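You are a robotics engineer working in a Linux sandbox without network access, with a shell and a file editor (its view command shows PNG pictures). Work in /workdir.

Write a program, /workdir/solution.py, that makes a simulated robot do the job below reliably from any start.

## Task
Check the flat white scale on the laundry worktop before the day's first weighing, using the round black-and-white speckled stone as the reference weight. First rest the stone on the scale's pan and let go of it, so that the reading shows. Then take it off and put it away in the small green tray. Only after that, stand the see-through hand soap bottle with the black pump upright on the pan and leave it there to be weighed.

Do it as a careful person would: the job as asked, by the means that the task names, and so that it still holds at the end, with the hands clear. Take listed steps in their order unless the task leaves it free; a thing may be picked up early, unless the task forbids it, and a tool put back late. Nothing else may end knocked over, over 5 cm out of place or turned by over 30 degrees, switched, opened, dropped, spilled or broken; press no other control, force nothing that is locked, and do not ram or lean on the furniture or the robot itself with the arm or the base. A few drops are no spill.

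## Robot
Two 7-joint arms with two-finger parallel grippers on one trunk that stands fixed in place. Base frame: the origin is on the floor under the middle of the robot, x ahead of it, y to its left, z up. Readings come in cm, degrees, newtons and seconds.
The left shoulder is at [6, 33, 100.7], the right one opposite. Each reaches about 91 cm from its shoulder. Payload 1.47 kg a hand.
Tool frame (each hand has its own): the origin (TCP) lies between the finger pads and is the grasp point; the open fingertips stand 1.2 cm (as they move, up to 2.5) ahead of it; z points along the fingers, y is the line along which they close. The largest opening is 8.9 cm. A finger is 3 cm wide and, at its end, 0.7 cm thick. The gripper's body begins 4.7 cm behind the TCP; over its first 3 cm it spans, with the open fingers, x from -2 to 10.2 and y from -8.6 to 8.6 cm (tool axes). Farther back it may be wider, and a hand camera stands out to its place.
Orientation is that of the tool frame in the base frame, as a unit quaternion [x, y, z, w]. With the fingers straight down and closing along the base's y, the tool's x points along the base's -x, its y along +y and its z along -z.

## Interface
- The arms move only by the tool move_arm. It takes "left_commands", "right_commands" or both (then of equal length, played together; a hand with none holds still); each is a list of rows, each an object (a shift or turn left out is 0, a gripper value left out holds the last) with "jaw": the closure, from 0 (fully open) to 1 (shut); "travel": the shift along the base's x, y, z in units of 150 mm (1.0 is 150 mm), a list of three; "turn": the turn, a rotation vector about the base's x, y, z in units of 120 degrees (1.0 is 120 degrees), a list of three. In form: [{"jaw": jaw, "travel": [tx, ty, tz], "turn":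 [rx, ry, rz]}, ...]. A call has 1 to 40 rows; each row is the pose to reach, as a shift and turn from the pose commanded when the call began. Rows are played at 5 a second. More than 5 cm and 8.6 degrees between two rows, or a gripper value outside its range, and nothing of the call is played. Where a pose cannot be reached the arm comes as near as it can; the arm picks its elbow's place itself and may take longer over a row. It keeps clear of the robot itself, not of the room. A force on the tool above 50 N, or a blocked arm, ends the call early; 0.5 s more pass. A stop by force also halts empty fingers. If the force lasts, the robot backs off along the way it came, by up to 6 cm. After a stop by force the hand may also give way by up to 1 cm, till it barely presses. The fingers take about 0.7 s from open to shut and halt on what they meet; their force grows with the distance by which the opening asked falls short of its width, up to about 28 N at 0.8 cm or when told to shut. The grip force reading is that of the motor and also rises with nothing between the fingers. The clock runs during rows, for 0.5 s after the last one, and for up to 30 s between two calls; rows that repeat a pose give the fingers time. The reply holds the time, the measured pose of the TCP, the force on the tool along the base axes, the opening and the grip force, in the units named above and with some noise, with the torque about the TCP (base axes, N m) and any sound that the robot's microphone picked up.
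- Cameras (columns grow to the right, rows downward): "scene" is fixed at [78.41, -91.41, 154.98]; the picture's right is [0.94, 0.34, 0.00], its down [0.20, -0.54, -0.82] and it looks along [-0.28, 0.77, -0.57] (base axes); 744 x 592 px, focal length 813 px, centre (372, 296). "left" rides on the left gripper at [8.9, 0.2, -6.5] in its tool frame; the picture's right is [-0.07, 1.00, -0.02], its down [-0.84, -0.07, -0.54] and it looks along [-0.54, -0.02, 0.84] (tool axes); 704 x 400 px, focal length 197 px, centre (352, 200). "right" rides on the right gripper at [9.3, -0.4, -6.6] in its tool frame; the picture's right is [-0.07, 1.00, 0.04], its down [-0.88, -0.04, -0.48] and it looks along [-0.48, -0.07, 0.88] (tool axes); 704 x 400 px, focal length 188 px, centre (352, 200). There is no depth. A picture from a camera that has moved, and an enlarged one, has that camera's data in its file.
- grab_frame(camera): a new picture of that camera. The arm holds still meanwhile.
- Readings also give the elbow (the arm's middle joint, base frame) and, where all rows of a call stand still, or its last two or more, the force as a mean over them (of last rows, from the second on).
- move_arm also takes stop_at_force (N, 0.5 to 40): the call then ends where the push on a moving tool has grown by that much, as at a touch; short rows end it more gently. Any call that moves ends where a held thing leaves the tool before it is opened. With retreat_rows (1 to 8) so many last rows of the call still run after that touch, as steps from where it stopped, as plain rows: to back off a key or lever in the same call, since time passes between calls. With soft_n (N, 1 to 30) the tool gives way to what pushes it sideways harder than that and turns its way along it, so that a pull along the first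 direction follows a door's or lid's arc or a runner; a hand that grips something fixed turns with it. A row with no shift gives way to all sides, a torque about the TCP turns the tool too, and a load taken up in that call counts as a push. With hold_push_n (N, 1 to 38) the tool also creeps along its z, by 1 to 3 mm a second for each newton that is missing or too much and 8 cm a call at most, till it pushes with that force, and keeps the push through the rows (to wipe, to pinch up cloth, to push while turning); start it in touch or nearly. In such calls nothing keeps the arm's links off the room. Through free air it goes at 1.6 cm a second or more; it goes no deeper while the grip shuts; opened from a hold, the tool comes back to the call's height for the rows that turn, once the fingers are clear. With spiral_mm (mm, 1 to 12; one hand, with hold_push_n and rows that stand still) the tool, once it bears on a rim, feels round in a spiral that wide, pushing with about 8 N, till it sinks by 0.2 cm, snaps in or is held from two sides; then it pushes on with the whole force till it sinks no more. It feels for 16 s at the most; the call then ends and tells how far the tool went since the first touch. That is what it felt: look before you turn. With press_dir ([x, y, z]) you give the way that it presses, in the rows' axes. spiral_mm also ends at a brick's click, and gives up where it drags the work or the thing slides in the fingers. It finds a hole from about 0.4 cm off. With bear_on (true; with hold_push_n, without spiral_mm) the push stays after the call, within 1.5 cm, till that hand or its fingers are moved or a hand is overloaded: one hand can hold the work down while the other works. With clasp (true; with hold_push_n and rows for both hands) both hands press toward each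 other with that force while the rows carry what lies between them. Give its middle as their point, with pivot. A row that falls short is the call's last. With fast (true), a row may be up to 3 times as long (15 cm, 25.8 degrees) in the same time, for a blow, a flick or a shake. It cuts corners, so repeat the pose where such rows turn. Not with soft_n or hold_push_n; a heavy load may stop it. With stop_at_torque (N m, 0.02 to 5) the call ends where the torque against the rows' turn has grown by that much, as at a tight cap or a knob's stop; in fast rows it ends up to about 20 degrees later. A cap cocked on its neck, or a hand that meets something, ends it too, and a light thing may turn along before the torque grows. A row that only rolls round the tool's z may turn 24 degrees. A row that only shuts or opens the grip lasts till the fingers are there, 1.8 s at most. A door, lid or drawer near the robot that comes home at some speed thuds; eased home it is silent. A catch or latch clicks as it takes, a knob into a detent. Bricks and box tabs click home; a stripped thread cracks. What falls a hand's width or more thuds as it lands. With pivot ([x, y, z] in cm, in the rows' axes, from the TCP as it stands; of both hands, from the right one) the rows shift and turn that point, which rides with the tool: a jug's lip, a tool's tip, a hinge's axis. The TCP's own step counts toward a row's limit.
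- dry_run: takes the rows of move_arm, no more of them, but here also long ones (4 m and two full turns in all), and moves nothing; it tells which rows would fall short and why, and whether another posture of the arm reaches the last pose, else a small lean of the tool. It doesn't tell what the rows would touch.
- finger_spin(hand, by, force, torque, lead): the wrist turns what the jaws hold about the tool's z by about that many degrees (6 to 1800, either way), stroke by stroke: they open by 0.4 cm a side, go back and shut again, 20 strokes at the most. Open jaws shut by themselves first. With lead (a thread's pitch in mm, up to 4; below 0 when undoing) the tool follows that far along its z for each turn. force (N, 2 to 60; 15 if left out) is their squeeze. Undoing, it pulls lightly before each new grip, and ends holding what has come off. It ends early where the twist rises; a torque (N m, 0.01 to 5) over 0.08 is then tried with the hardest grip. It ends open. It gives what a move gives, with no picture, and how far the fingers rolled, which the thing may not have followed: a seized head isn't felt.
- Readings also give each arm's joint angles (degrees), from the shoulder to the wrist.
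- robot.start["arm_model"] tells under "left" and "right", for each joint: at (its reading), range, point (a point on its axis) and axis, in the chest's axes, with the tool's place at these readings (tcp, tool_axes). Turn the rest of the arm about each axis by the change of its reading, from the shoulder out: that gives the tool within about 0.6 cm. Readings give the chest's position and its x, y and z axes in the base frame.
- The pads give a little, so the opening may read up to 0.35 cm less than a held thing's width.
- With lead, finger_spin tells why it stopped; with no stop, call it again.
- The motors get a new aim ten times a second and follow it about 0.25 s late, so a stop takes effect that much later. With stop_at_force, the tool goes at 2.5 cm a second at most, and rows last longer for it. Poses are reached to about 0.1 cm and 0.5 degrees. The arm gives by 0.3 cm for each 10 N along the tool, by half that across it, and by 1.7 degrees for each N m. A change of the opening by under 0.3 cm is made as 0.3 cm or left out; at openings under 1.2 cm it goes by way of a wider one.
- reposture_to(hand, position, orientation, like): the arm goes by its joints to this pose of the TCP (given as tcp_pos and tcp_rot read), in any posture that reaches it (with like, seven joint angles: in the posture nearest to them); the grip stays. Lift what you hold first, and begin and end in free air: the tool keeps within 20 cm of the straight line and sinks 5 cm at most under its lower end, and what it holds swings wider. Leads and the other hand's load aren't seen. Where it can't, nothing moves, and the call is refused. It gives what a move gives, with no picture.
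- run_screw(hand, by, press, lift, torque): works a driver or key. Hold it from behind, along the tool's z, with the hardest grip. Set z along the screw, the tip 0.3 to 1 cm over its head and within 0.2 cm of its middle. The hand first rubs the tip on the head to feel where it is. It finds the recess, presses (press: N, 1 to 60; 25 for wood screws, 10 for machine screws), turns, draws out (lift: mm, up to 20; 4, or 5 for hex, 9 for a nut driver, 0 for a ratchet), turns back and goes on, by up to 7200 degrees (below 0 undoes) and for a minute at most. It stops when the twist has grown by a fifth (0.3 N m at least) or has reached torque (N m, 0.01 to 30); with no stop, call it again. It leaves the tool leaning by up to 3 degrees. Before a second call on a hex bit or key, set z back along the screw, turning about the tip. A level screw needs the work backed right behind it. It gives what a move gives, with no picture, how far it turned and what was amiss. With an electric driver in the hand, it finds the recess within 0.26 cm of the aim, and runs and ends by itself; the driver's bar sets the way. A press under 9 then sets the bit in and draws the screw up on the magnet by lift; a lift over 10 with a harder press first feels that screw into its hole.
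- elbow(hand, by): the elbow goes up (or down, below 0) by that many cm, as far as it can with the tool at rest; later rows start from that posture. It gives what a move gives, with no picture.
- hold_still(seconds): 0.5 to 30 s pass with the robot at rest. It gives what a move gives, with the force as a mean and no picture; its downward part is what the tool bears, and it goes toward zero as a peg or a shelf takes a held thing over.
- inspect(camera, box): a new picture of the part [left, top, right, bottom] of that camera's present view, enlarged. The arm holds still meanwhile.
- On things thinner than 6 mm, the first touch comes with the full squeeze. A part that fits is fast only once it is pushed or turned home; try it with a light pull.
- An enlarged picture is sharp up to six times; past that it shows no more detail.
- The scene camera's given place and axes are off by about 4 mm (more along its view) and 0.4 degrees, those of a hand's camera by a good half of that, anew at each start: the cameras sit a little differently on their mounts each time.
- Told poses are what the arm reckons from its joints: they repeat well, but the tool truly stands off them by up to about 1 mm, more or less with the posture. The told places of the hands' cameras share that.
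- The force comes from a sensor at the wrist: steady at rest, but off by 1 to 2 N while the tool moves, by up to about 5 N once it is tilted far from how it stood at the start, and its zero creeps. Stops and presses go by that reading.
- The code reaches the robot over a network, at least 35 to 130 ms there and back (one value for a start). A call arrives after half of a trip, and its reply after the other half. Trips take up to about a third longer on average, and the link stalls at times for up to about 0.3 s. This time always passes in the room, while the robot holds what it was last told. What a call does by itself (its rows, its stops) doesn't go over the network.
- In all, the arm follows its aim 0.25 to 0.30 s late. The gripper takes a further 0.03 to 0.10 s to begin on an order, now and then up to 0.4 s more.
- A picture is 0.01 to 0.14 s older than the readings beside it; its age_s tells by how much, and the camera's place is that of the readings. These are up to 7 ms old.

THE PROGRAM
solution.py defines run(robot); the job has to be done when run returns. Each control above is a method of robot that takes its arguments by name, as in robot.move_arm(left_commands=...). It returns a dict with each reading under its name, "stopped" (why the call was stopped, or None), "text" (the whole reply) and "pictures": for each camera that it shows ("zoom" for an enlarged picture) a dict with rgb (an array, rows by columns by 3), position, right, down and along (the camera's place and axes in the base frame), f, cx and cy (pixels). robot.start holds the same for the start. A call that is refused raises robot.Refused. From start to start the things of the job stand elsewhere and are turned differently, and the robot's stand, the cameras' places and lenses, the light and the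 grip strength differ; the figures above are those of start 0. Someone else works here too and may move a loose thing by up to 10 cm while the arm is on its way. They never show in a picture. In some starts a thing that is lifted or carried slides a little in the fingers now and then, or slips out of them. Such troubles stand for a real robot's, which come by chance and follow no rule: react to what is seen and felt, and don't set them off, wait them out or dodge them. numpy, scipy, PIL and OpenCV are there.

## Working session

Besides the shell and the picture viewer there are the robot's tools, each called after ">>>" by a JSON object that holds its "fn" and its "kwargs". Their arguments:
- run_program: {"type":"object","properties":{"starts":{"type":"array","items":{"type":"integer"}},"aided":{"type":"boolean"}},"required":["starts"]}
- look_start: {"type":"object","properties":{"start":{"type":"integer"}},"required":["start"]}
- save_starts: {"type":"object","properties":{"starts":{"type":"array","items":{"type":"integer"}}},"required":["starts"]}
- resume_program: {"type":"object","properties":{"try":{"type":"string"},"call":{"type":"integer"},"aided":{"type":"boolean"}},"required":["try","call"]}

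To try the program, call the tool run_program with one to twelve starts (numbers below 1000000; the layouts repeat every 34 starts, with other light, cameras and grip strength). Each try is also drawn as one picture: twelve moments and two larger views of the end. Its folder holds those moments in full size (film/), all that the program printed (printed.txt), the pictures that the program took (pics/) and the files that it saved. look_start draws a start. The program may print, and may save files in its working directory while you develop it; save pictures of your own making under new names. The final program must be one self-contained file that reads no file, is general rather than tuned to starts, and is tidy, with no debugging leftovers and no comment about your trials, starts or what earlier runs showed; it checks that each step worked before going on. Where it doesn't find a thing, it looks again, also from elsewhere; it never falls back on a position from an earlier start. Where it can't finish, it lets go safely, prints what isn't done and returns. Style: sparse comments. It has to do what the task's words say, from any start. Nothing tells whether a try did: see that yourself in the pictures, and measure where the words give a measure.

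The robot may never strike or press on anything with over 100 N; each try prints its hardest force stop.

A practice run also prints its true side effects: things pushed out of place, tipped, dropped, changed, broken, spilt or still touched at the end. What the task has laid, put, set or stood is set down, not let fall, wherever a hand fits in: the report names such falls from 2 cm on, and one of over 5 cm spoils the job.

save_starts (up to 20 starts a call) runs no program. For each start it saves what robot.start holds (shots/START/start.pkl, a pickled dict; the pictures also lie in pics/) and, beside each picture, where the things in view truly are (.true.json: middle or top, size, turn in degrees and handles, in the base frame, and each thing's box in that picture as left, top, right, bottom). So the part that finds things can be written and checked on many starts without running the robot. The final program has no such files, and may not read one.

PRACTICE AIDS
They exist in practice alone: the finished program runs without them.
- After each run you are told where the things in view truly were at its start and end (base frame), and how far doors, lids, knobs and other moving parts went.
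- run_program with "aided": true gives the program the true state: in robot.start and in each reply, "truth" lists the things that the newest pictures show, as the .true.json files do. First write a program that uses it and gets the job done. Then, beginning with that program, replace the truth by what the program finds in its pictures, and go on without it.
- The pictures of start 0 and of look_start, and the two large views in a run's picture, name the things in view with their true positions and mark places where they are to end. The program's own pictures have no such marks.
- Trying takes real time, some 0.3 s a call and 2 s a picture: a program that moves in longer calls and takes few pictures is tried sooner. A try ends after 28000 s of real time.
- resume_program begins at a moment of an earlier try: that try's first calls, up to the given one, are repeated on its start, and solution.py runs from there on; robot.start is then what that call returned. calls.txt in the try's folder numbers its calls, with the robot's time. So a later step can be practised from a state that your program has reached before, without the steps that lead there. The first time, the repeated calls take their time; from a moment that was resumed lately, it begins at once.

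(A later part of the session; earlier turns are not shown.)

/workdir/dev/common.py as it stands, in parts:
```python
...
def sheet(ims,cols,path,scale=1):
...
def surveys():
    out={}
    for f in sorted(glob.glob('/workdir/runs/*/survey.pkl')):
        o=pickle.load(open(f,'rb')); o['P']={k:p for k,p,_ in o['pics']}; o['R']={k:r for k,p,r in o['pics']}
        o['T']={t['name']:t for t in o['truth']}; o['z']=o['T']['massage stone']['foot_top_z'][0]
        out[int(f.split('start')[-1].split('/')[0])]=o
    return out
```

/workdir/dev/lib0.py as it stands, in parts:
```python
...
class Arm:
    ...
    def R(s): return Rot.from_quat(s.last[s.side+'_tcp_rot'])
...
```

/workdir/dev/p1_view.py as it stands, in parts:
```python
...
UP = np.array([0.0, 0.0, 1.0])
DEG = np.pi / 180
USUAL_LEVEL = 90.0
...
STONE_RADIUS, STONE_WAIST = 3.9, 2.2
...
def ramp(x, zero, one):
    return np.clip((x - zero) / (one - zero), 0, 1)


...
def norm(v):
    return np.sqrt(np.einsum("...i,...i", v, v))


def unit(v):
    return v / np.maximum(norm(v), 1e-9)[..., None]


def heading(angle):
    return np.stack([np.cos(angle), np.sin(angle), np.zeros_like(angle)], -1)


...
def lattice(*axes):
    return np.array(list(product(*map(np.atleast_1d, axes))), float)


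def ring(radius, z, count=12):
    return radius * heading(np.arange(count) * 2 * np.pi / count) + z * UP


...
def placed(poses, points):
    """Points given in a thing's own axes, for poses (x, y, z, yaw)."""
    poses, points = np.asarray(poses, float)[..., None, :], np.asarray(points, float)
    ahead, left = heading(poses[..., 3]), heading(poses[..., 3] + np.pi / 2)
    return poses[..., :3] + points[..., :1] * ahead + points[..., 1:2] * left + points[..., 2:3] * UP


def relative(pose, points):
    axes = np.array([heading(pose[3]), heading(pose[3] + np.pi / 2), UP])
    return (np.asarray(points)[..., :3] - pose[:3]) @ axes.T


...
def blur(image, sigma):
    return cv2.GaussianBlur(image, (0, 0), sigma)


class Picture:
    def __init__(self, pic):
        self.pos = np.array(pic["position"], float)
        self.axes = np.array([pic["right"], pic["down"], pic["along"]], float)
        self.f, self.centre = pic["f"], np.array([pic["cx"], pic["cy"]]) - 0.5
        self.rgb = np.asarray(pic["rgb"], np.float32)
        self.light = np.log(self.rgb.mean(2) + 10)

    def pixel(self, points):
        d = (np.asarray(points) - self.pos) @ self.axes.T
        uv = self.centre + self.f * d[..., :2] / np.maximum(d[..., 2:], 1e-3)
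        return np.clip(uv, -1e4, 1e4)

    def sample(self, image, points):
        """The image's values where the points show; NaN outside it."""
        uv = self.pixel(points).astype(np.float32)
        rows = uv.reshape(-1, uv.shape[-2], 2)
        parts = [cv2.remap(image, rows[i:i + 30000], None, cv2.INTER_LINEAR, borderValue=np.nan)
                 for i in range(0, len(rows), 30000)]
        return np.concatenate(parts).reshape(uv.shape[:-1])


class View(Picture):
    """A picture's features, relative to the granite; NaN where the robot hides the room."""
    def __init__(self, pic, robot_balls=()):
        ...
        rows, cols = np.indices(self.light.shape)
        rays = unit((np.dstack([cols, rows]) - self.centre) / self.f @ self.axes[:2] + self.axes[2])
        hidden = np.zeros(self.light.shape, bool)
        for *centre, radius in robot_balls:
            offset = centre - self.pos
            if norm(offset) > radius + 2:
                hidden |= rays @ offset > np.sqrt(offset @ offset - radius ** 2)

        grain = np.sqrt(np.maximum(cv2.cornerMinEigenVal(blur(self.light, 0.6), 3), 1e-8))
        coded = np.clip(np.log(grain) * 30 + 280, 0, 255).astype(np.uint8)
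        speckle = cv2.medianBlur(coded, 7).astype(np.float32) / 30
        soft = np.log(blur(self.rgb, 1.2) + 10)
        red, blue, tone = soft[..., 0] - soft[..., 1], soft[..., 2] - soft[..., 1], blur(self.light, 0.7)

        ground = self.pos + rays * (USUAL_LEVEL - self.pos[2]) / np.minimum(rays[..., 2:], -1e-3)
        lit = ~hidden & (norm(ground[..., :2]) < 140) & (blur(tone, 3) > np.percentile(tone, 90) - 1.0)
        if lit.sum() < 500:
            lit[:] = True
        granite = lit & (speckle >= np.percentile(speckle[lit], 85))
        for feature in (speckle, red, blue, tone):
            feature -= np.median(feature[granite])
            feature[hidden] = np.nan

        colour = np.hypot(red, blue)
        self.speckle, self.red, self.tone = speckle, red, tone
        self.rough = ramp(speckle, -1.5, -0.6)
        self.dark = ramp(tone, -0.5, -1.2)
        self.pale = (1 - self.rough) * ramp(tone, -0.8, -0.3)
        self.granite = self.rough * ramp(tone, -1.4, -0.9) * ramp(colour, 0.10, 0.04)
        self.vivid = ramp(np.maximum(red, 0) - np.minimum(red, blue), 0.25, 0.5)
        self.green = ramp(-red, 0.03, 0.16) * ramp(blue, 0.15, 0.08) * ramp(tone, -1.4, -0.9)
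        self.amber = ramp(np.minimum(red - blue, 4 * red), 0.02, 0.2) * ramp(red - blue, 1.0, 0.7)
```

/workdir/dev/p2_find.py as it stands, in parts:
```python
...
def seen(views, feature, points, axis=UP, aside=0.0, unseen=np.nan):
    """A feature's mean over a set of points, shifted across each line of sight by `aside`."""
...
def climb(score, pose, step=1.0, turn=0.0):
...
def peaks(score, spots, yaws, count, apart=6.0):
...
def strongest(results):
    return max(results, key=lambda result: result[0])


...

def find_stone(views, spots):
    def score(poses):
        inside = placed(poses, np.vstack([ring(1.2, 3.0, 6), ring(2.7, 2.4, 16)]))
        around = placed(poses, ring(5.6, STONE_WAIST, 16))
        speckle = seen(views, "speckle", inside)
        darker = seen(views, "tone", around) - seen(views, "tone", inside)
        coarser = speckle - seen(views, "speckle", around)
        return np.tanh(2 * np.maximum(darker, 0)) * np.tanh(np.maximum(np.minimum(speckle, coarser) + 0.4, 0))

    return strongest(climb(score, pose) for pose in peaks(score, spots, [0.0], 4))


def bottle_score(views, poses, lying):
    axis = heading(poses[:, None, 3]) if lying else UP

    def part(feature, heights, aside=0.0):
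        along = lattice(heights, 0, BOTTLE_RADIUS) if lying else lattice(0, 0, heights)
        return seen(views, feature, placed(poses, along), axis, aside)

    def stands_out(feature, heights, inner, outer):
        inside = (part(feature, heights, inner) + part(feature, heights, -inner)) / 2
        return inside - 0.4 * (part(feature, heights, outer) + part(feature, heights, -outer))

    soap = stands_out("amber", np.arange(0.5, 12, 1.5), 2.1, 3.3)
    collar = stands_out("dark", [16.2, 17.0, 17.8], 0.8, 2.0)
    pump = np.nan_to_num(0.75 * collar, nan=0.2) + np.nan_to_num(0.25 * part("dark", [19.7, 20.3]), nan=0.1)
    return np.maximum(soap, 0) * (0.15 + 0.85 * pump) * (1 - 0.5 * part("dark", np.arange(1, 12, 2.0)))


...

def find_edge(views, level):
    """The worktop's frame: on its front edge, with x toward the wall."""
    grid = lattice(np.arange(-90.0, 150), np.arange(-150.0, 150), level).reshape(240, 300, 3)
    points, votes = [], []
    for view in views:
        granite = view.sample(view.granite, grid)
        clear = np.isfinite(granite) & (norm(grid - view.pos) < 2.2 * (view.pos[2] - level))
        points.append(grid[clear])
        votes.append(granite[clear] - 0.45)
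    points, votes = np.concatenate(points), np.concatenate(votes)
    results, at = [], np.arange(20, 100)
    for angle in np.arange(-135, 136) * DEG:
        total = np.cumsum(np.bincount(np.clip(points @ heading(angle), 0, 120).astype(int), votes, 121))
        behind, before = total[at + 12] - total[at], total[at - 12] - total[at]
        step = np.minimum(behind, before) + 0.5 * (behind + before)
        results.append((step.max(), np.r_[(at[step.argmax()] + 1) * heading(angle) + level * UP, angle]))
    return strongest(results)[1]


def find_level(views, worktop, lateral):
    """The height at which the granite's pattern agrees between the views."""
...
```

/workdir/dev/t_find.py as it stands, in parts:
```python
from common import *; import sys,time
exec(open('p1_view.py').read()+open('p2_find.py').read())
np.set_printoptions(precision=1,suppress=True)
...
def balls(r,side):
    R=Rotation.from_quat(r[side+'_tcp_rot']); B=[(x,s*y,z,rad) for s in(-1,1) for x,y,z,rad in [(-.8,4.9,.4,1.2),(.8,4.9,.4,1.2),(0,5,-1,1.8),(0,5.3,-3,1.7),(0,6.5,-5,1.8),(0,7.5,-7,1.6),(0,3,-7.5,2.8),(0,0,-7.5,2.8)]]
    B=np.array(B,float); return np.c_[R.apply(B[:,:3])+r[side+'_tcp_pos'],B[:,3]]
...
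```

```bash
cd /workdir/dev; python3 - <<'E'
s=open('p1_view.py').read()
a=s.index("        grain = np.sqrt"); b=s.index("        soft = np.log")
s=s[:a]+"""        reach = (USUAL_LEVEL - self.pos[2]) / np.minimum(rays[..., 2], -1e-3)
        speckle = roughness(self.light, 0.6, 7)
        mottle = np.where(self.f / reach > 7, roughness(self.light, 1.8, 11) + 0.6, roughness(self.light, 1.1, 7))
"""+s[b:]
s=s.replace("ground = self.pos + rays * (USUAL_LEVEL - self.pos[2]) / np.minimum(rays[..., 2:], -1e-3)","ground = self.pos + rays * reach[..., None]")
s=s.replace("for feature in (speckle, red, blue, tone):","for feature in (speckle, mottle, red, blue, tone):")
s=s.replace("self.speckle, self.red, self.tone = speckle, red, tone","self.speckle, self.mottle, self.red, self.tone = speckle, mottle, red, tone\n        self.mottled = ramp(mottle, 0.3, 1.0) * ramp(blur(tone, 2.5), 0.1, -0.3)")
s=s.replace('''class Picture:''','''def roughness(light, sigma, window):
    """Log contrast of a pattern that varies in both directions, so that plain edges don't count."""
    grain = np.sqrt(np.maximum(cv2.cornerMinEigenVal(blur(light, sigma), 3), 1e-8))
    coded = np.clip(np.log(grain) * 30 + 280, 0, 255).astype(np.uint8)
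    return cv2.medianBlur(coded, window).astype(np.float32) / 30


class Picture:''')
open('p1_view.py','w').write(s)
s=open('p2_find.py').read()
a=s.index("def find_stone"); b=s.index("def bottle_score")
s=s[:a]+'''def find_stone(views, spots):
    def score(poses):
        inside = placed(poses, np.vstack([ring(1.2, 3.0, 6), ring(3.0, 2.4, 16)]))
        around = placed(poses, ring(5.0, STONE_WAIST, 16))
        return seen(views, "mottled", inside) - seen(views, "mottled", around)

    return strongest(climb(score, pose) for pose in peaks(score, spots, [0.0], 4))


'''+s[b:]
s=s.replace("""        points.append(grid[clear])
        votes.append(granite[clear] - 0.45)""","""        points.append(grid[clear])
        votes.append(cv2.morphologyEx(np.nan_to_num(granite), cv2.MORPH_OPEN, np.ones((4, 4)))[clear])""")
s=s.replace("""        behind, before = total[at + 12] - total[at], total[at - 12] - total[at]
        step = np.minimum(behind, before) + 0.5 * (behind + before)
""","""        step = total[at + 4] + total[at + 12] - 2 * total[at] - 3 * (total[at] - total[at - 20])
""").replace("np.ones((4, 4))","np.ones((5, 5))")
open('p2_find.py','w').write(s)
E
python3 t_find.py survey & python3 t_find.py scene > o.txt; wait; cat o.txt
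cat > t_cal.py <<'E'
from t_find import *
O=surveys(); ims=[]
for s in (102,113,120):
    o=O[s]; side=o['side']; r=o['R']['st0']; R=Rotation.from_quat(r[side+'_tcp_rot']); p=np.array(r[side+'_tcp_pos'])
    P=Picture(o['P']['st0']); L=np.mean([Picture(o['P'][k]).light for k in ('st-36','st-18','st0','st18')],0)
    im=np.clip((L-L.min())/(L.max()-L.min())*255,0,255).astype(np.uint8); k=3
    im=cv2.cvtColor(cv2.resize(im,None,fx=k,fy=k,interpolation=cv2.INTER_CUBIC),cv2.COLOR_GRAY2RGB)
    for q in lattice([-1.5,1.5],[-5.15,-4.45,4.45,5.15],[1.2,0,-1,-2]):
        u=(P.pixel(p+R.apply(q))+.5)*k; cv2.circle(im,(int(u[0]),int(u[1])),2,(255,0,0),-1)
    u=((P.pixel(p)+.5)*k).astype(int); ims.append(im[u[1]-130:u[1]+130,u[0]-400:u[0]+400])
sheet(ims,1,'a.png')
E
python3 t_cal.py
```

```text
102 lvl -0.30 -6 50 [(0.57, array([1.4, 6.7])), (0.42, array([  1.7, -10.4])), (0.47, array([  5.1, -73.4]))]
103 lvl 0.30 -46 50 [(0.64, array([ 1.7, -1. ])), (0.22, array([11.8, 10.7])), (0.62, array([ 0.9, -1.5]))]
109 lvl 0.05 -1 48 [(0.33, array([5.6, 3. ])), (0.31, array([ 8.8, 12.5])), (0.17, array([  3.8, -10.4]))]
112 lvl -0.35 6 61 [(0.94, array([ 1.4, -2. ])), (0.24, array([  9. , -40.9])), (0.55, array([-18.6, -83.7]))]
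113 lvl -0.60 -45 50 [(0.84, array([ 0.7, -1.3])), (0.81, array([ 0.9, -1.4])), (0.36, array([ -3.9, -83.4]))]
120 lvl 0.20 96 53 [(0.72, array([ 1.4, -1.3])), (0.68, array([ 1.7, 18.1])), (0.37, array([ -0.2, -25.7]))]
123 lvl 0.10 -48 57 [(0.59, array([1.7, 8.1])), (0.34, array([ 4.1, -7.6])), (0.23, array([6.7, 2.1]))]
127 lvl -0.05 -6 52 [(0.96, array([ 0.4, -0.9])), (0.74, array([ 2.5, -1.1])), (0.45, array([-0.3,  6.6]))]
128 lvl -0.40 41 59 [(0.17, array([99., 99.])), (0.17, array([99., 99.])), (0.48, array([99., 99.]))]
scale score min/5%/med 0.69 0.75 0.89 rival med/95/max 0.27 0.31 0.34 err med/95/max 0.20 0.42 0.45 ang [0.9 1.9 2. ] bad []
tray score min/5%/med 0.76 0.76 0.83 rival med/95/max 0.14 0.17 0.19 err med/95/max 0.21 0.48 0.57 ang [0.3 0.9 1. ] bad []
stone score min/5%/med 0.48 0.51 0.66 rival med/95/max 0.16 0.42 0.54 err med/95/max 0.49 1.81 2.29 ang [0. 0. 0.] bad []
bottle score min/5%/med 0.60 0.60 0.72 rival med/95/max 0.12 0.21 0.22 err med/95/max 0.48 0.78 0.87 ang [  7.  109.3 131.5] bad []
18.11200976371765
scale score min/5%/med 0.49 0.74 0.93 rival med/95/max 0.30 0.41 0.49 err med/95/max 0.78 1.69 3.28 ang [1.4 3.1 4.5] bad [(3, 0.56, 3.1), (49, 0.84, 3.3)]
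tray score min/5%/med 0.46 0.59 0.79 rival med/95/max 0.17 0.52 1.00 err med/95/max 1.02 2.34 62.50 ang [ 0.7  3.6 54. ] bad [(18, 0.9, 41.5), (49, 0.66, 3.3), (77, 0.76, 3.7), (88, 0.6, 62.5), (90, 0.48, 4.0)]
stone score min/5%/med 0.09 0.41 0.71 rival med/95/max 0.25 0.45 0.60 err med/95/max 1.15 3.67 45.07 ang [0. 0. 0.] bad [(23, 0.63, 3.9), (37, 0.81, 3.7), (38, 0.11, 21.9), (49, 0.54, 45.1), (63, 0.49, 42.5), (77, 0.71, 4.0)]
bottle score min/5%/med 0.52 0.65 0.90 rival med/95/max 0.16 0.32 0.48 err med/95/max 0.98 2.41 3.47 ang [ 35.8 163.1 179. ] bad [(3, 0.98, 3.5)]
79.82377529144287
```

View /workdir/dev/a.png

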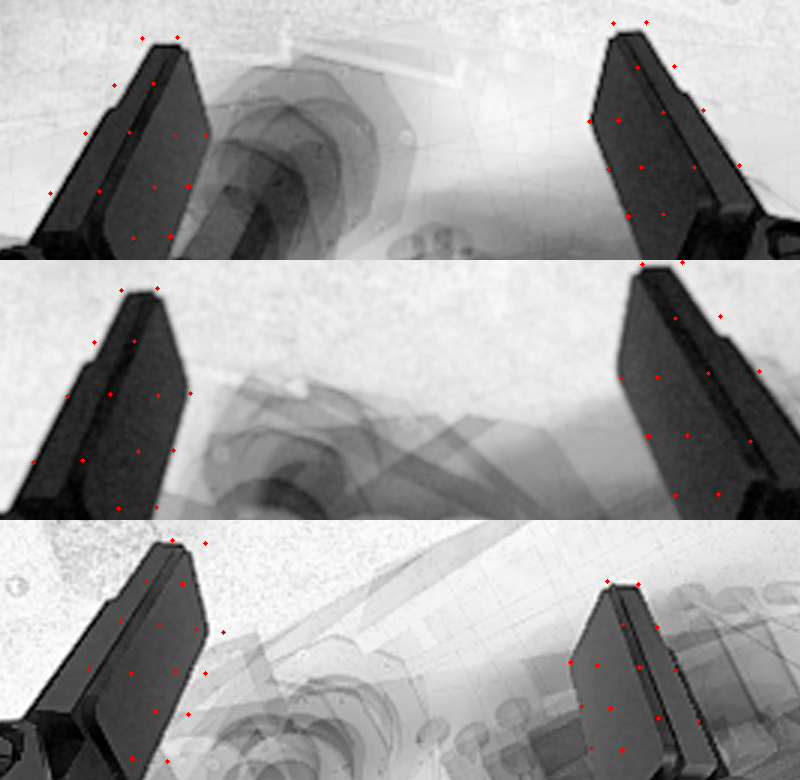

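```bash
cd /workdir/dev; python3 - <<'E'
s=open('p2_find.py').read()
a=s.index("def find_stone"); b=s.index("def bottle_score")
s=s[:a]+'''def stone_outline(pictures, pose):
    """The sharpness of the stone's rim, and the rim's points at the height of its waist."""
    centre = pose[:3] + STONE_WAIST * UP
    angles, radii = np.arange(180) * 2 * DEG, np.arange(0.5, 7.5, 0.05)
    polar = heading(angles)[:, None] * radii[:, None]
    steps = []
    for picture in pictures:
        slant = (centre - picture.pos) / (picture.pos[2] - centre[2]) + UP
        stretch = (np.hypot(1, 0.6 * norm(slant)) - 1) * np.outer(unit(slant), unit(slant))
        light = picture.sample(picture.light, centre + polar + polar @ stretch)
        light = cv2.GaussianBlur(np.vstack([light] * 3), (0, 0), 2.0, sigmaY=2.5)[180:360]
        steps.append(np.tanh(2 * (np.roll(light, -3, 1) - np.roll(light, 3, 1))))
    step = np.nansum(steps, 0) / np.maximum(np.isfinite(steps).sum(0), 1)
    waves = np.array([np.ones(180)] + [f(k * angles) for k in (1, 2, 3) for f in (np.cos, np.sin)])

    def sharpness(shapes):
        at = np.clip(np.rint((shapes @ waves - radii[0]) / 0.05).astype(int), 3, len(radii) - 4)
        return step[np.arange(180), at].mean(-1) - 0.3 * (shapes[..., 3:] ** 2).sum(-1)

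    shifts = np.arange(-2, 2.1, 0.2)
    shapes = lattice(np.arange(3.4, 4.3, 0.2), shifts, shifts, 0, 0, 0, 0)
    shape = shapes[sharpness(shapes).argmax()]
    for size in np.repeat([0.15, 0.06, 0.025], 12):
        shapes = shape + size * np.vstack([np.zeros(7), np.eye(7), -np.eye(7)])
        shape = shapes[sharpness(shapes).argmax()]
    return sharpness(shape), centre + (shape @ waves)[:, None] * heading(angles)


def outline_pose(outline):
    return np.r_[(outline.min(0) + outline.max(0)) / 2 - STONE_WAIST * UP, 0.0]


def find_stone(views, spots):
    def mottled(poses):
        inside = placed(poses, np.vstack([ring(1.2, 3.0, 6), ring(3.0, 2.4, 16)]))
        around = placed(poses, ring(5.0, STONE_WAIST, 16))
        return seen(views, "mottled", inside) - seen(views, "mottled", around)

    results = []
    for pose in peaks(mottled, spots, [0.0], 4):
        value, pose = climb(mottled, pose)
        sharpness, outline = stone_outline(views, pose)
        results.append((np.sqrt(max(value, 0) * max(sharpness, 0)), outline_pose(outline)))
    return strongest(results)


'''+s[b:]
s+='''

def camera_error(shots, width):
    """How far a hand's camera sits from its told place, in tool axes, from the fingers' edges."""
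    edges, outward = [], []
    for side in (-1, 1):
        inner = side * width / 2
        for points, way in ((lattice(np.linspace(-1.1, 1.1, 6), inner, 1.2), (0, -side, 1)),
                            (lattice(-1.58, inner, np.linspace(-2, 0.8, 6)), (-1, -side, 0)),
                            (lattice(1.45, inner + side * np.linspace(0.15, 0.45, 4), 1.12), (0.7, 0, 0.7)),
                            (lattice(1.58, inner + side * 0.6, np.linspace(0.4, 0.8, 4)), (0, side, 0))):
            edges.append(points)
            outward.append(0.05 * np.tile(way, (len(points), 1)))
    edges, outward = np.vstack(edges), np.vstack(outward)
    error = np.zeros(3)
    for step in (0.1, 0.02):
        errors = error + step * lattice(*[np.arange(-8, 9)] * 3)
        contrast = 0
        for picture, tcp, axes in shots:
            light = blur(picture.light, 0.7)
            bright, dark = (picture.sample(light, tcp + (edges + way - errors[:, None]) @ axes.T)
                            for way in (outward, -outward))
            contrast += np.tanh(np.nan_to_num(bright - dark)).mean(1) / len(shots)
        error = errors[np.argmax(contrast - 0.03 * norm(errors) ** 2)]
    return error if np.max(contrast) > 0.15 else np.zeros(3)
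'''
open('p2_find.py','w').write(s)
s=open('p1_view.py').read()
s=s.replace("ramp(mottle, 0.3, 1.0) * ramp(blur(tone, 2.5), 0.1, -0.3)","ramp(mottle, 0.1, 1.0) * ramp(blur(tone, 2.5), 0.4, -0.2)")
open('p1_view.py','w').write(s)
E
python3 t_find.py scene > o.txt &
cat > t_cal.py <<'E'
from t_find import *
np.set_printoptions(precision=2,suppress=True,linewidth=200)
for s,o in surveys().items():
    side=o['side']; sh={}
    for k in ('st-36','st-18','st0','st18','stone0','stone1'):
        r=o['R'][k]; sh[k]=(View(o['P'][k],balls(r,side)) if k[:3]!='sto' else Picture(o['P'][k]),np.array(r[side+'_tcp_pos']),Rotation.from_quat(r[side+'_tcp_rot']).as_matrix())
    e=camera_error(list(sh.values())[:4],8.89); e1=camera_error(list(sh.values())[:1],8.89); out=[]
    t=o['T']['massage stone']; SP=np.r_[t['centre'],t['yaw']*DEG]
    for use in (0,1):
        for v,p,R in sh.values(): v.pos=v.pos+use*R@e
        V=[x[0] for x in list(sh.values())[:4]]
        W=find_edge(V,90.); lat=relative(W,o['T']['bench scale pan']['top'])[1]; W[2]=find_level(V,W,lat)
        pose=np.r_[SP[:2]+[.7,-.8],W[2],0]
        for _ in range(2): q,ol=stone_outline([sh['stone0'][0]],pose); pose=outline_pose(ol)
        l=relative(SP,ol); out+=[W[2]-o['z'],*((l.max(0)+l.min(0))/2)[:2]]
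    print(s,e,e1,np.array(out),round(q,2),np.array([np.ptp(l@heading(a*DEG)) for a in range(0,180,30)]))
E
python3 t_cal.py; python3 t_find.py survey | grep stone; wait; grep stone o.txt
```

```text
102 [ 0.22 -0.08 -0.14] [ 0.26 -0.08 -0.14] [-0.3  -0.3  -1.6  -0.15 -0.28 -1.49] 0.47 [6.82 6.83 6.78 6.75 6.93 6.92]
103 [-0.38 -0.02  0.22] [-0.38 -0.08  0.22] [ 0.3  -0.96 -0.08  0.   -0.67  0.19] 0.55 [7.34 7.37 7.25 7.08 7.07 7.19]
109 [ 0.04 -0.1   0.16] [ 0.06 -0.1   0.14] [ 0.05  0.55  1.1  -0.1   0.35  1.09] 0.41 [7.62 7.73 7.7  7.6  7.49 7.52]
112 [-0.04  0.3  -0.16] [-0.06  0.28 -0.1 ] [-0.35 -0.65 -0.22 -0.15  0.33  0.92] 0.42 [7.12 7.25 7.45 7.38 7.18 7.04]
113 [ 0.14  0.06 -0.22] [ 0.18  0.02 -0.26] [-0.6  -1.09 -0.07 -0.35 -1.11  0.03] 0.52 [7.27 7.34 7.31 7.16 7.09 7.18]
120 [-0.28  0.18  0.2 ] [-0.3   0.2   0.18] [ 0.2  -0.12  0.05 -0.05 -0.45  0.02] 0.49 [7.98 7.81 7.58 7.55 7.68 7.92]
123 [-0.42  0.06  0.18] [-0.42  0.02  0.16] [ 0.1   0.14 -0.32 -0.25  1.06 -0.04] 0.52 [6.74 7.04 7.22 7.14 6.84 6.62]
127 [-0.22 -0.04  0.2 ] [-0.22 -0.06  0.22] [-0.05 -0.78  0.17 -0.35 -0.78  0.08] 0.55 [7.8  7.78 7.46 7.15 7.08 7.46]
128 [-0.22  0.24 -0.32] [-0.22  0.26 -0.3 ] [-0.4   0.33  0.26 -0.3  -0.07  0.04] 0.45 [8.39 8.44 8.43 8.46 8.43 8.38]
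stone score min/5%/med 0.41 0.41 0.51 rival med/95/max 0.20 0.34 0.42 err med/95/max 0.51 0.82 0.86 ang [0. 0. 0.] bad []
stone score min/5%/med 0.28 0.47 0.62 rival med/95/max 0.34 0.45 0.52 err med/95/max 0.95 2.43 43.22 ang [0. 0. 0.] bad [(49, 0.46, 43.2), (63, 0.52, 43.1), (77, 0.59, 3.7)]
```

```bash
cd /workdir/dev; cat > t_rim.py <<'E'
from t_find import *
rows=[]
for s,o in surveys().items():
    if s in (103,112,123): continue
    t=o['T']['massage stone']; c=np.array(t['centre']); P=Picture(o['P']['stone0'])
    g=c+lattice(np.arange(-6,6,.05),np.arange(-6,6,.05),0).reshape(240,240,3); L=np.nan_to_num(P.sample(P.light,g),nan=4)
    disc=lambda n: cv2.getStructuringElement(cv2.MORPH_ELLIPSE,(n,n))
    A=cv2.morphologyEx(blur(L,1.3),cv2.MORPH_OPEN,disc(17))
    B=cv2.morphologyEx(cv2.morphologyEx(blur(L,.7),cv2.MORPH_CLOSE,disc(5)),cv2.MORPH_OPEN,disc(17))
    hp=blur(L,.6)-blur(L,1.2); C=roughness(hp,.3,5)-np.log(blur(np.abs(blur(L,1.5)-blur(L,4)),3)+.02)
    n=lambda x: (255*ramp(x,*np.percentile(x,[1,99]))).astype(np.uint8)
    rows.append(np.vstack([n(L),n(A),n(B),n(C)]))
sheet(rows,6,'a.png')
E
python3 t_rim.py
```

```text
(no output)
```

View /workdir/dev/a.png

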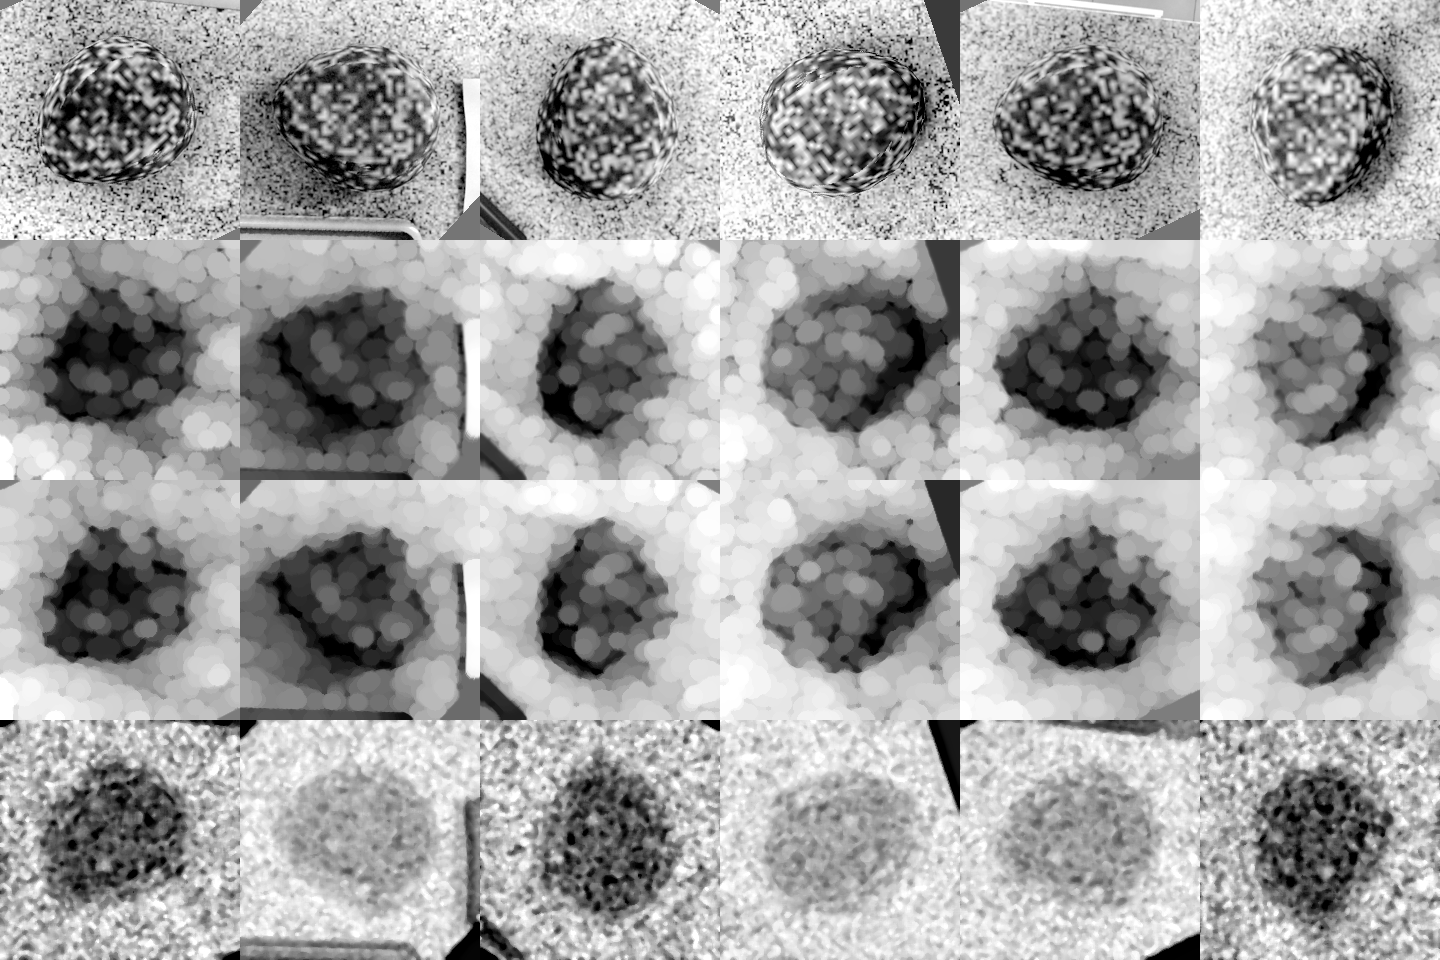

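```bash
cd /workdir/dev; cat > t_rim.py <<'E'
from t_find import *
np.set_printoptions(precision=2,suppress=True,linewidth=200)
def outline2(picture,pose,wa,wl,win,wt):
    centre = pose[:3] + STONE_WAIST * UP
    angles, radii = np.arange(480) * 0.75 * DEG, np.arange(0.5, 7.5, 0.05)
    polar = heading(angles)[:, None] * radii[:, None]
    slant = (centre - picture.pos) / (picture.pos[2] - centre[2]) + UP
    stretch = (np.hypot(1, 0.6 * norm(slant)) - 1) * np.outer(unit(slant), unit(slant))
    L = picture.sample(picture.light, centre + polar + polar @ stretch); L=np.vstack([np.nan_to_num(L,nan=np.nanmedian(L))]*3)
    gt,gr=np.gradient(blur(L,.5)); gt=gt*(3.8/radii).astype(np.float32)
    sm=lambda a: cv2.GaussianBlur(a,(0,0),1.2,sigmaY=6)
    an=np.log((sm(np.abs(gr))+.01)/(sm(np.abs(gt))+.01))
    disc=lambda n: cv2.getStructuringElement(cv2.MORPH_ELLIPSE,(n,n))
    B=cv2.morphologyEx(cv2.morphologyEx(blur(L,.7),cv2.MORPH_CLOSE,np.ones((5,1))),cv2.MORPH_OPEN,np.ones((21,9)))
    f=(wa*an-wl*B-wt*np.log(sm(np.abs(gt))+.03))[480:960]
    k=np.r_[np.linspace(0,1,win+1)[1:],0,-np.linspace(1,0,win+1)[:-1]]; k/=k.clip(0).sum()
    step=np.tanh(cv2.filter2D(f,-1,k[None]))
    waves = np.array([np.ones(480)] + [f(k * angles) for k in (1, 2, 3) for f in (np.cos, np.sin)])
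    def sharpness(shapes):
        at = np.clip(np.rint((shapes @ waves - radii[0]) / 0.05).astype(int), 3, len(radii) - 4)
        return step[np.arange(480), at].mean(-1) - 0.3 * (shapes[..., 3:] ** 2).sum(-1)
    shifts = np.arange(-2, 2.1, 0.2)
    shapes = lattice(np.arange(3.4, 4.3, 0.2), shifts, shifts, 0, 0, 0, 0)
    shape = shapes[sharpness(shapes).argmax()]
    for size in np.repeat([0.15, 0.06, 0.025], 12):
        shapes = shape + size * np.vstack([np.zeros(7), np.eye(7), -np.eye(7)])
        shape = shapes[sharpness(shapes).argmax()]
    return sharpness(shape), centre + (shape @ waves)[:, None] * heading(angles)
D=[]
for s,o in surveys().items():
    side=o['side']; sh={}
    for k in ('st-36','st-18','st0','st18','stone0','stone1'):
        r=o['R'][k]; sh[k]=(Picture(o['P'][k]),np.array(r[side+'_tcp_pos']),Rotation.from_quat(r[side+'_tcp_rot']).as_matrix())
    e=camera_error(list(sh.values())[:4],8.89)+[.15,0,-.1]
    t=o['T']['massage stone']
    for k in('stone0','stone1'):
        v,p,R=sh[k]; v.pos=v.pos+R@e; D.append((v,np.r_[t['centre'],t['yaw']*DEG],o['z']))
for par in [(1,0,6,0),(0,1,6,0),(1,1,6,0),(1,1,10,0),(1,.5,10,0),(1,1,10,1),(1,2,10,1),(1,1,14,0)]:
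    E=[];ims=[]
    for v,SP,z in D:
        pose=np.r_[SP[:2]+[.7,-.8],z,0]
        for _ in range(2): q,ol=outline2(v,pose,*par); pose=outline_pose(ol)
        l=relative(SP,ol); E.append([q,*((l.max(0)+l.min(0))/2)[:2],*[np.ptp(l@heading(a*DEG)) for a in range(0,180,30)]])
    E=np.array(E); print(par,E.mean(0),'sd',E.std(0),'max',np.abs(E-E.mean(0)).max(0)[:3])
E
python3 t_rim.py
```

```text
(1, 0, 6, 0) [ 0.32  0.02 -0.05  7.45  7.43  7.45  7.48  7.49  7.49] sd [0.07 0.88 0.55 0.43 0.41 0.41 0.42 0.42 0.44] max [0.14 2.73 1.92]
(0, 1, 6, 0) [ 0.32 -0.32  0.01  7.79  7.69  7.56  7.55  7.62  7.74] sd [0.05 0.25 0.15 0.44 0.43 0.48 0.5  0.52 0.51] max [0.09 0.48 0.4 ]
(1, 1, 6, 0) [ 0.5  -0.21 -0.02  7.63  7.6   7.53  7.5   7.55  7.6 ] sd [0.06 0.48 0.22 0.47 0.45 0.46 0.45 0.48 0.48] max [0.17 1.06 0.64]
(1, 1, 10, 0) [ 0.59 -0.28  0.01  8.    7.84  7.65  7.64  7.79  7.97] sd [0.05 0.21 0.12 0.46 0.37 0.27 0.21 0.33 0.46] max [0.11 0.37 0.25]
(1, 0.5, 10, 0) [ 0.46 -0.31 -0.01  7.81  7.74  7.66  7.62  7.68  7.79] sd [0.05 0.35 0.2  0.54 0.47 0.38 0.35 0.41 0.5 ] max [0.13 1.2  0.68]
(1, 1, 10, 1) [ 0.53 -0.2  -0.04  7.46  7.44  7.41  7.39  7.41  7.45] sd [0.07 0.6  0.27 0.59 0.55 0.52 0.51 0.57 0.6 ] max [0.2  1.12 0.65]
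(1, 2, 10, 1) [ 0.71 -0.26  0.    7.85  7.77  7.63  7.56  7.63  7.78] sd [0.06 0.33 0.17 0.56 0.47 0.32 0.28 0.41 0.53] max [0.13 0.89 0.5 ]
(1, 1, 14, 0) [ 0.63 -0.24  0.01  8.09  7.88  7.63  7.62  7.83  8.05] sd [0.07 0.16 0.11 0.4  0.27 0.23 0.2  0.36 0.47] max [0.11 0.31 0.25]
```

```bash
cd /workdir/dev; python3 - <<'E'
s=open('t_rim.py').read()
a=s.index("def outline2"); b=s.index("D=[]"); c=s.index("for par in")
s=s[:a]+'''
def measure_stone(first, second, pose, thr=0.5, sg=2.0, dbg=None):
    ticks = np.arange(-8, 8, 0.05)
    grid = (pose[:3] + lattice(ticks, ticks, 0)).reshape(len(ticks), len(ticks), 3)

    def mismatch(rise):
        a, b = (picture.sample(picture.light, grid + rise * UP) for picture in (first, second))
        a, b = blur(a, 0.9) - blur(a, 4), blur(b, 0.9) - blur(b, 4)
        return np.nan_to_num(blur((a - b) ** 2, 1) / (blur(a * a + b * b, 1) + 0.002))

    rise = min(np.arange(-1, 1.01, 0.1), key=lambda r: mismatch(r).mean())
    rise = min(rise + np.arange(-0.08, 0.09, 0.02), key=lambda r: mismatch(r).mean())
    m = blur(np.minimum(mismatch(rise),1), sg)
    disc=lambda n: cv2.getStructuringElement(cv2.MORPH_ELLIPSE,(n,n))
    mask = cv2.morphologyEx((m > thr).astype(np.uint8), cv2.MORPH_CLOSE, disc(7))
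    cs = cv2.findContours(mask, cv2.RETR_EXTERNAL, cv2.CHAIN_APPROX_NONE)[0]
    cv2.drawContours(mask, cs, -1, 1, -1)
    mask = cv2.morphologyEx(mask, cv2.MORPH_OPEN, disc(51))
    c = max(cv2.findContours(mask, cv2.RETR_EXTERNAL, cv2.CHAIN_APPROX_NONE)[0], key=cv2.contourArea)[:,0]
    if dbg is not None:
        im=cv2.cvtColor((m*255).astype(np.uint8),cv2.COLOR_GRAY2RGB); cv2.polylines(im,[c],True,(255,0,0)); dbg.append(im)
    shadow = grid[c[:,1], c[:,0]] + rise * UP
    eye = np.where((((shadow - shadow.mean(0)) @ (second.pos - first.pos)) > 0)[:,None], first.pos, second.pos)
    return rise, shadow + (eye - shadow) * (STONE_WAIST+.15) / (eye - shadow)[:, 2:]
'''+s[b:c]+'''
for par in [(.4,2),(.5,2),(.5,3),(.4,3)]:
    E=[];ims=[]
    for (v,SP,z),(v2,_,_) in zip(D[::2],D[1::2]):
        q,ol=measure_stone(v,v2,np.r_[SP[:2]+[.7,-.8],z,0],*par,ims)
        l=relative(SP,ol); E.append([q,*((l.max(0)+l.min(0))/2)[:2],*[np.ptp(l@heading(a*DEG)) for a in range(0,180,30)]])
    E=np.array(E); print(par,E.mean(0),'sd',E.std(0),'max',np.abs(E-E.mean(0)).max(0)[:3])
sheet(ims,5,'a.png',.8)
'''
open('t_rim.py','w').write(s)
E
python3 t_rim.py
```

```text
(0.4, 2) [-0.03 -0.07 -0.06  8.51  7.89  7.34  7.39  8.    8.5 ] sd [0.12 0.12 0.07 0.15 0.09 0.09 0.11 0.14 0.11] max [0.29 0.23 0.11]
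(0.5, 2) [-0.03 -0.08 -0.06  8.42  7.78  7.23  7.31  7.91  8.39] sd [0.12 0.12 0.06 0.15 0.09 0.08 0.11 0.13 0.11] max [0.29 0.23 0.1 ]
(0.5, 3) [-0.03 -0.08 -0.06  8.42  7.78  7.23  7.3   7.92  8.41] sd [0.12 0.13 0.07 0.16 0.09 0.09 0.11 0.13 0.11] max [0.29 0.24 0.11]
(0.4, 3) [-0.03 -0.08 -0.06  8.53  7.92  7.36  7.42  8.03  8.54] sd [0.12 0.12 0.06 0.15 0.09 0.1  0.11 0.13 0.11] max [0.29 0.23 0.1 ]
```

View /workdir/dev/a.png

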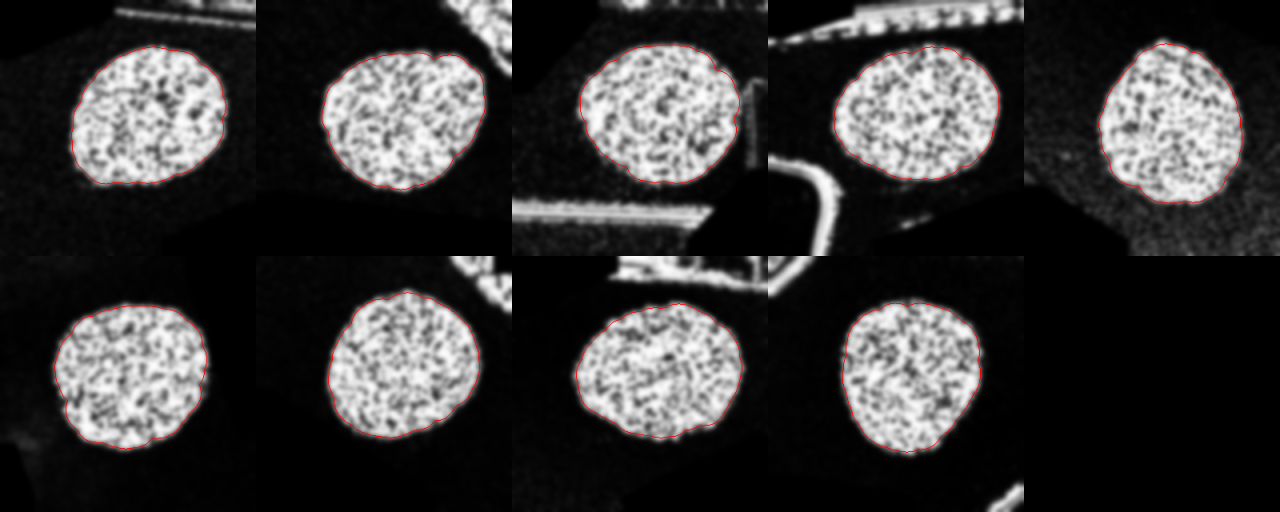

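```bash
cd /workdir/dev; python3 - <<'E'
s=open('p2_find.py').read()
a=s.index("def stone_outline"); b=s.index("def bottle_score")
s=s[:a]+'''def find_stone(views, spots):
    def score(poses):
        inside = placed(poses, np.vstack([ring(1.2, 3.0, 6), ring(3.0, 2.4, 16)]))
        around = placed(poses, ring(5.0, STONE_WAIST, 16))
        mottled = seen(views, "mottled", inside) - seen(views, "mottled", around)
        return mottled * ramp(seen(views, "tone", around) - seen(views, "tone", inside), -0.1, 0.3)

    return strongest(climb(score, pose) for pose in peaks(score, spots, [0.0], 4))


def stone_outline(first, second, pose):
    """The stone's rim, as the border of what two pictures disagree about on the ground."""
    ticks = np.arange(-9, 9, 0.05)
    grid = (pose[:3] + lattice(ticks, ticks, 0)).reshape(len(ticks), len(ticks), 3)

    def mismatch(rise):
        a, b = (picture.sample(picture.light, grid + rise * UP) for picture in (first, second))
        both = np.isfinite(a + b)
        a, b = (both * (blur(g, 0.9) - blur(g, 4)) for g in (np.where(both, a, 4), np.where(both, b, 4)))
        return np.minimum(blur((a - b) ** 2, 1) / (blur(a * a + b * b, 1) + 0.003), 1)

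    rise = min(np.arange(-0.6, 0.61, 0.06), key=lambda r: mismatch(r).mean())
    angles, radii = np.arange(180) * 2 * DEG, np.arange(0, 8.5, 0.05)
    cells = (heading(angles)[:, None, 1::-1] * radii[:, None] - ticks[0]) / 0.05
    polar = cv2.remap(blur(mismatch(rise), 2.5), cells.astype(np.float32), None, cv2.INTER_LINEAR)
    inside = ramp(polar, 0.3, 0.65)
    step = cv2.filter2D(inside, -1, np.r_[np.ones(10), 0, -np.ones(10)][None] / 10)
    waves = np.array([np.ones(180)] + [f(k * angles) for k in (1, 2, 3, 4) for f in (np.cos, np.sin)])

    def sharpness(shapes):
        at = np.clip(np.rint(shapes @ waves / 0.05).astype(int), 0, len(radii) - 1)
        return step[np.arange(180), at].mean(-1) - 0.5 * (shapes[..., 5:] ** 2).sum(-1)

    shifts, ovals = np.arange(-2.4, 2.5, 0.3), [-0.3, 0, 0.3]
    shapes = lattice([3.9, 4.3, 4.7], shifts, shifts, ovals, ovals, 0, 0, 0, 0)
    shape = shapes[sharpness(shapes).argmax()]
    for size in np.repeat([0.12, 0.05, 0.02], 15):
        shapes = shape + size * np.vstack([np.zeros(9), np.eye(9), -np.eye(9)])
        shape = shapes[sharpness(shapes).argmax()]
    shade = pose[:3] + rise * UP + (shape @ waves - 0.1)[:, None] * heading(angles)
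    eye = np.where((heading(angles) @ (second.pos - first.pos) > 0)[:, None], first.pos, second.pos)
    rim = shade + (eye - shade) * (STONE_WAIST - rise) / (eye - shade)[:, 2:]
    return sharpness(shape), rim


'''+s[b:]
s=s.replace('''def find_edge(''','''def clutter_heights(views, grid):
    """How high each cell is filled with something that every view sees as unlike the granite."""
    filled, heights = np.ones(grid.shape[:2], bool), np.zeros(grid.shape[:2])
    for z in np.arange(0.5, 12):
        looks = np.array([view.sample(view.foreign, grid + z * UP) for view in views])
        count = np.isfinite(looks).sum(0)
        filled &= (count >= 2) & (np.nansum(looks, 0) > 0.65 * count) & (np.nan_to_num(looks, nan=1).min(0) > 0.1)
        heights += filled
    return heights


def find_edge(''')
s=s.replace("return error if np.max","return error + [0.15, 0, -0.1] if np.max")
open('p2_find.py','w').write(s)
s=open('p1_view.py').read()
s=s.replace("        for feature in (speckle, mottle, red, blue, tone):\n","""        plain = (lit & (np.abs(red - np.median(red[granite])) < 0.05)) * np.exp(2 * speckle).astype(np.float32)
        teal = blur(plain * red, 20) / (blur(plain, 20) + 1e-6) - blur(red, 1.2)
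        for feature in (speckle, mottle, red, blue, teal, tone):
""")
s+="        self.foreign = np.max([ramp(teal, 0.008, 0.022) * ramp(speckle, -1.6, -1.1), ramp(colour, 0.15, 0.3), self.dark], 0)\n"
open('p1_view.py','w').write(s)
E
cat > t_cl.py <<'E'
from t_find import *
ims=[]
for s,o in surveys().items():
    V=[View(o['P'][k],balls(o['R'][k],o['side'])) for k in ('st-36','st-18','st0','st18')]
    W=find_edge(V,90.); lat=relative(W,o['T']['bench scale pan']['top'])[1]; W[2]=find_level(V,W,lat)
    g=placed(W,lattice(np.arange(55,0,-.5),lat+np.arange(65,-65,-.5),0)).reshape(110,260,3)
    H=clutter_heights(V,g); im=cv2.applyColorMap((H*21).astype(np.uint8),cv2.COLORMAP_JET)[...,::-1].copy(); im[:,-1]=255; im[-1]=255
    im=cv2.resize(im,None,fx=2,fy=2,interpolation=0)
    for t in o['truth']:
        if t['name'].split()[-1] in ('beaker','stamp','pad'):
            r=relative(W,t['centre']); cv2.circle(im,(int((65-r[1]+lat)*4),int((55-r[0])*4)),12,(255,255,255))
    ims.append(im)
sheet(ims,3,'a.png')
E
python3 t_cl.py;  python3 t_find.py survey | grep stone
```

```text
stone score min/5%/med 0.50 0.54 0.68 rival med/95/max 0.16 0.43 0.59 err med/95/max 0.48 1.74 2.41 ang [0. 0. 0.] bad []
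```

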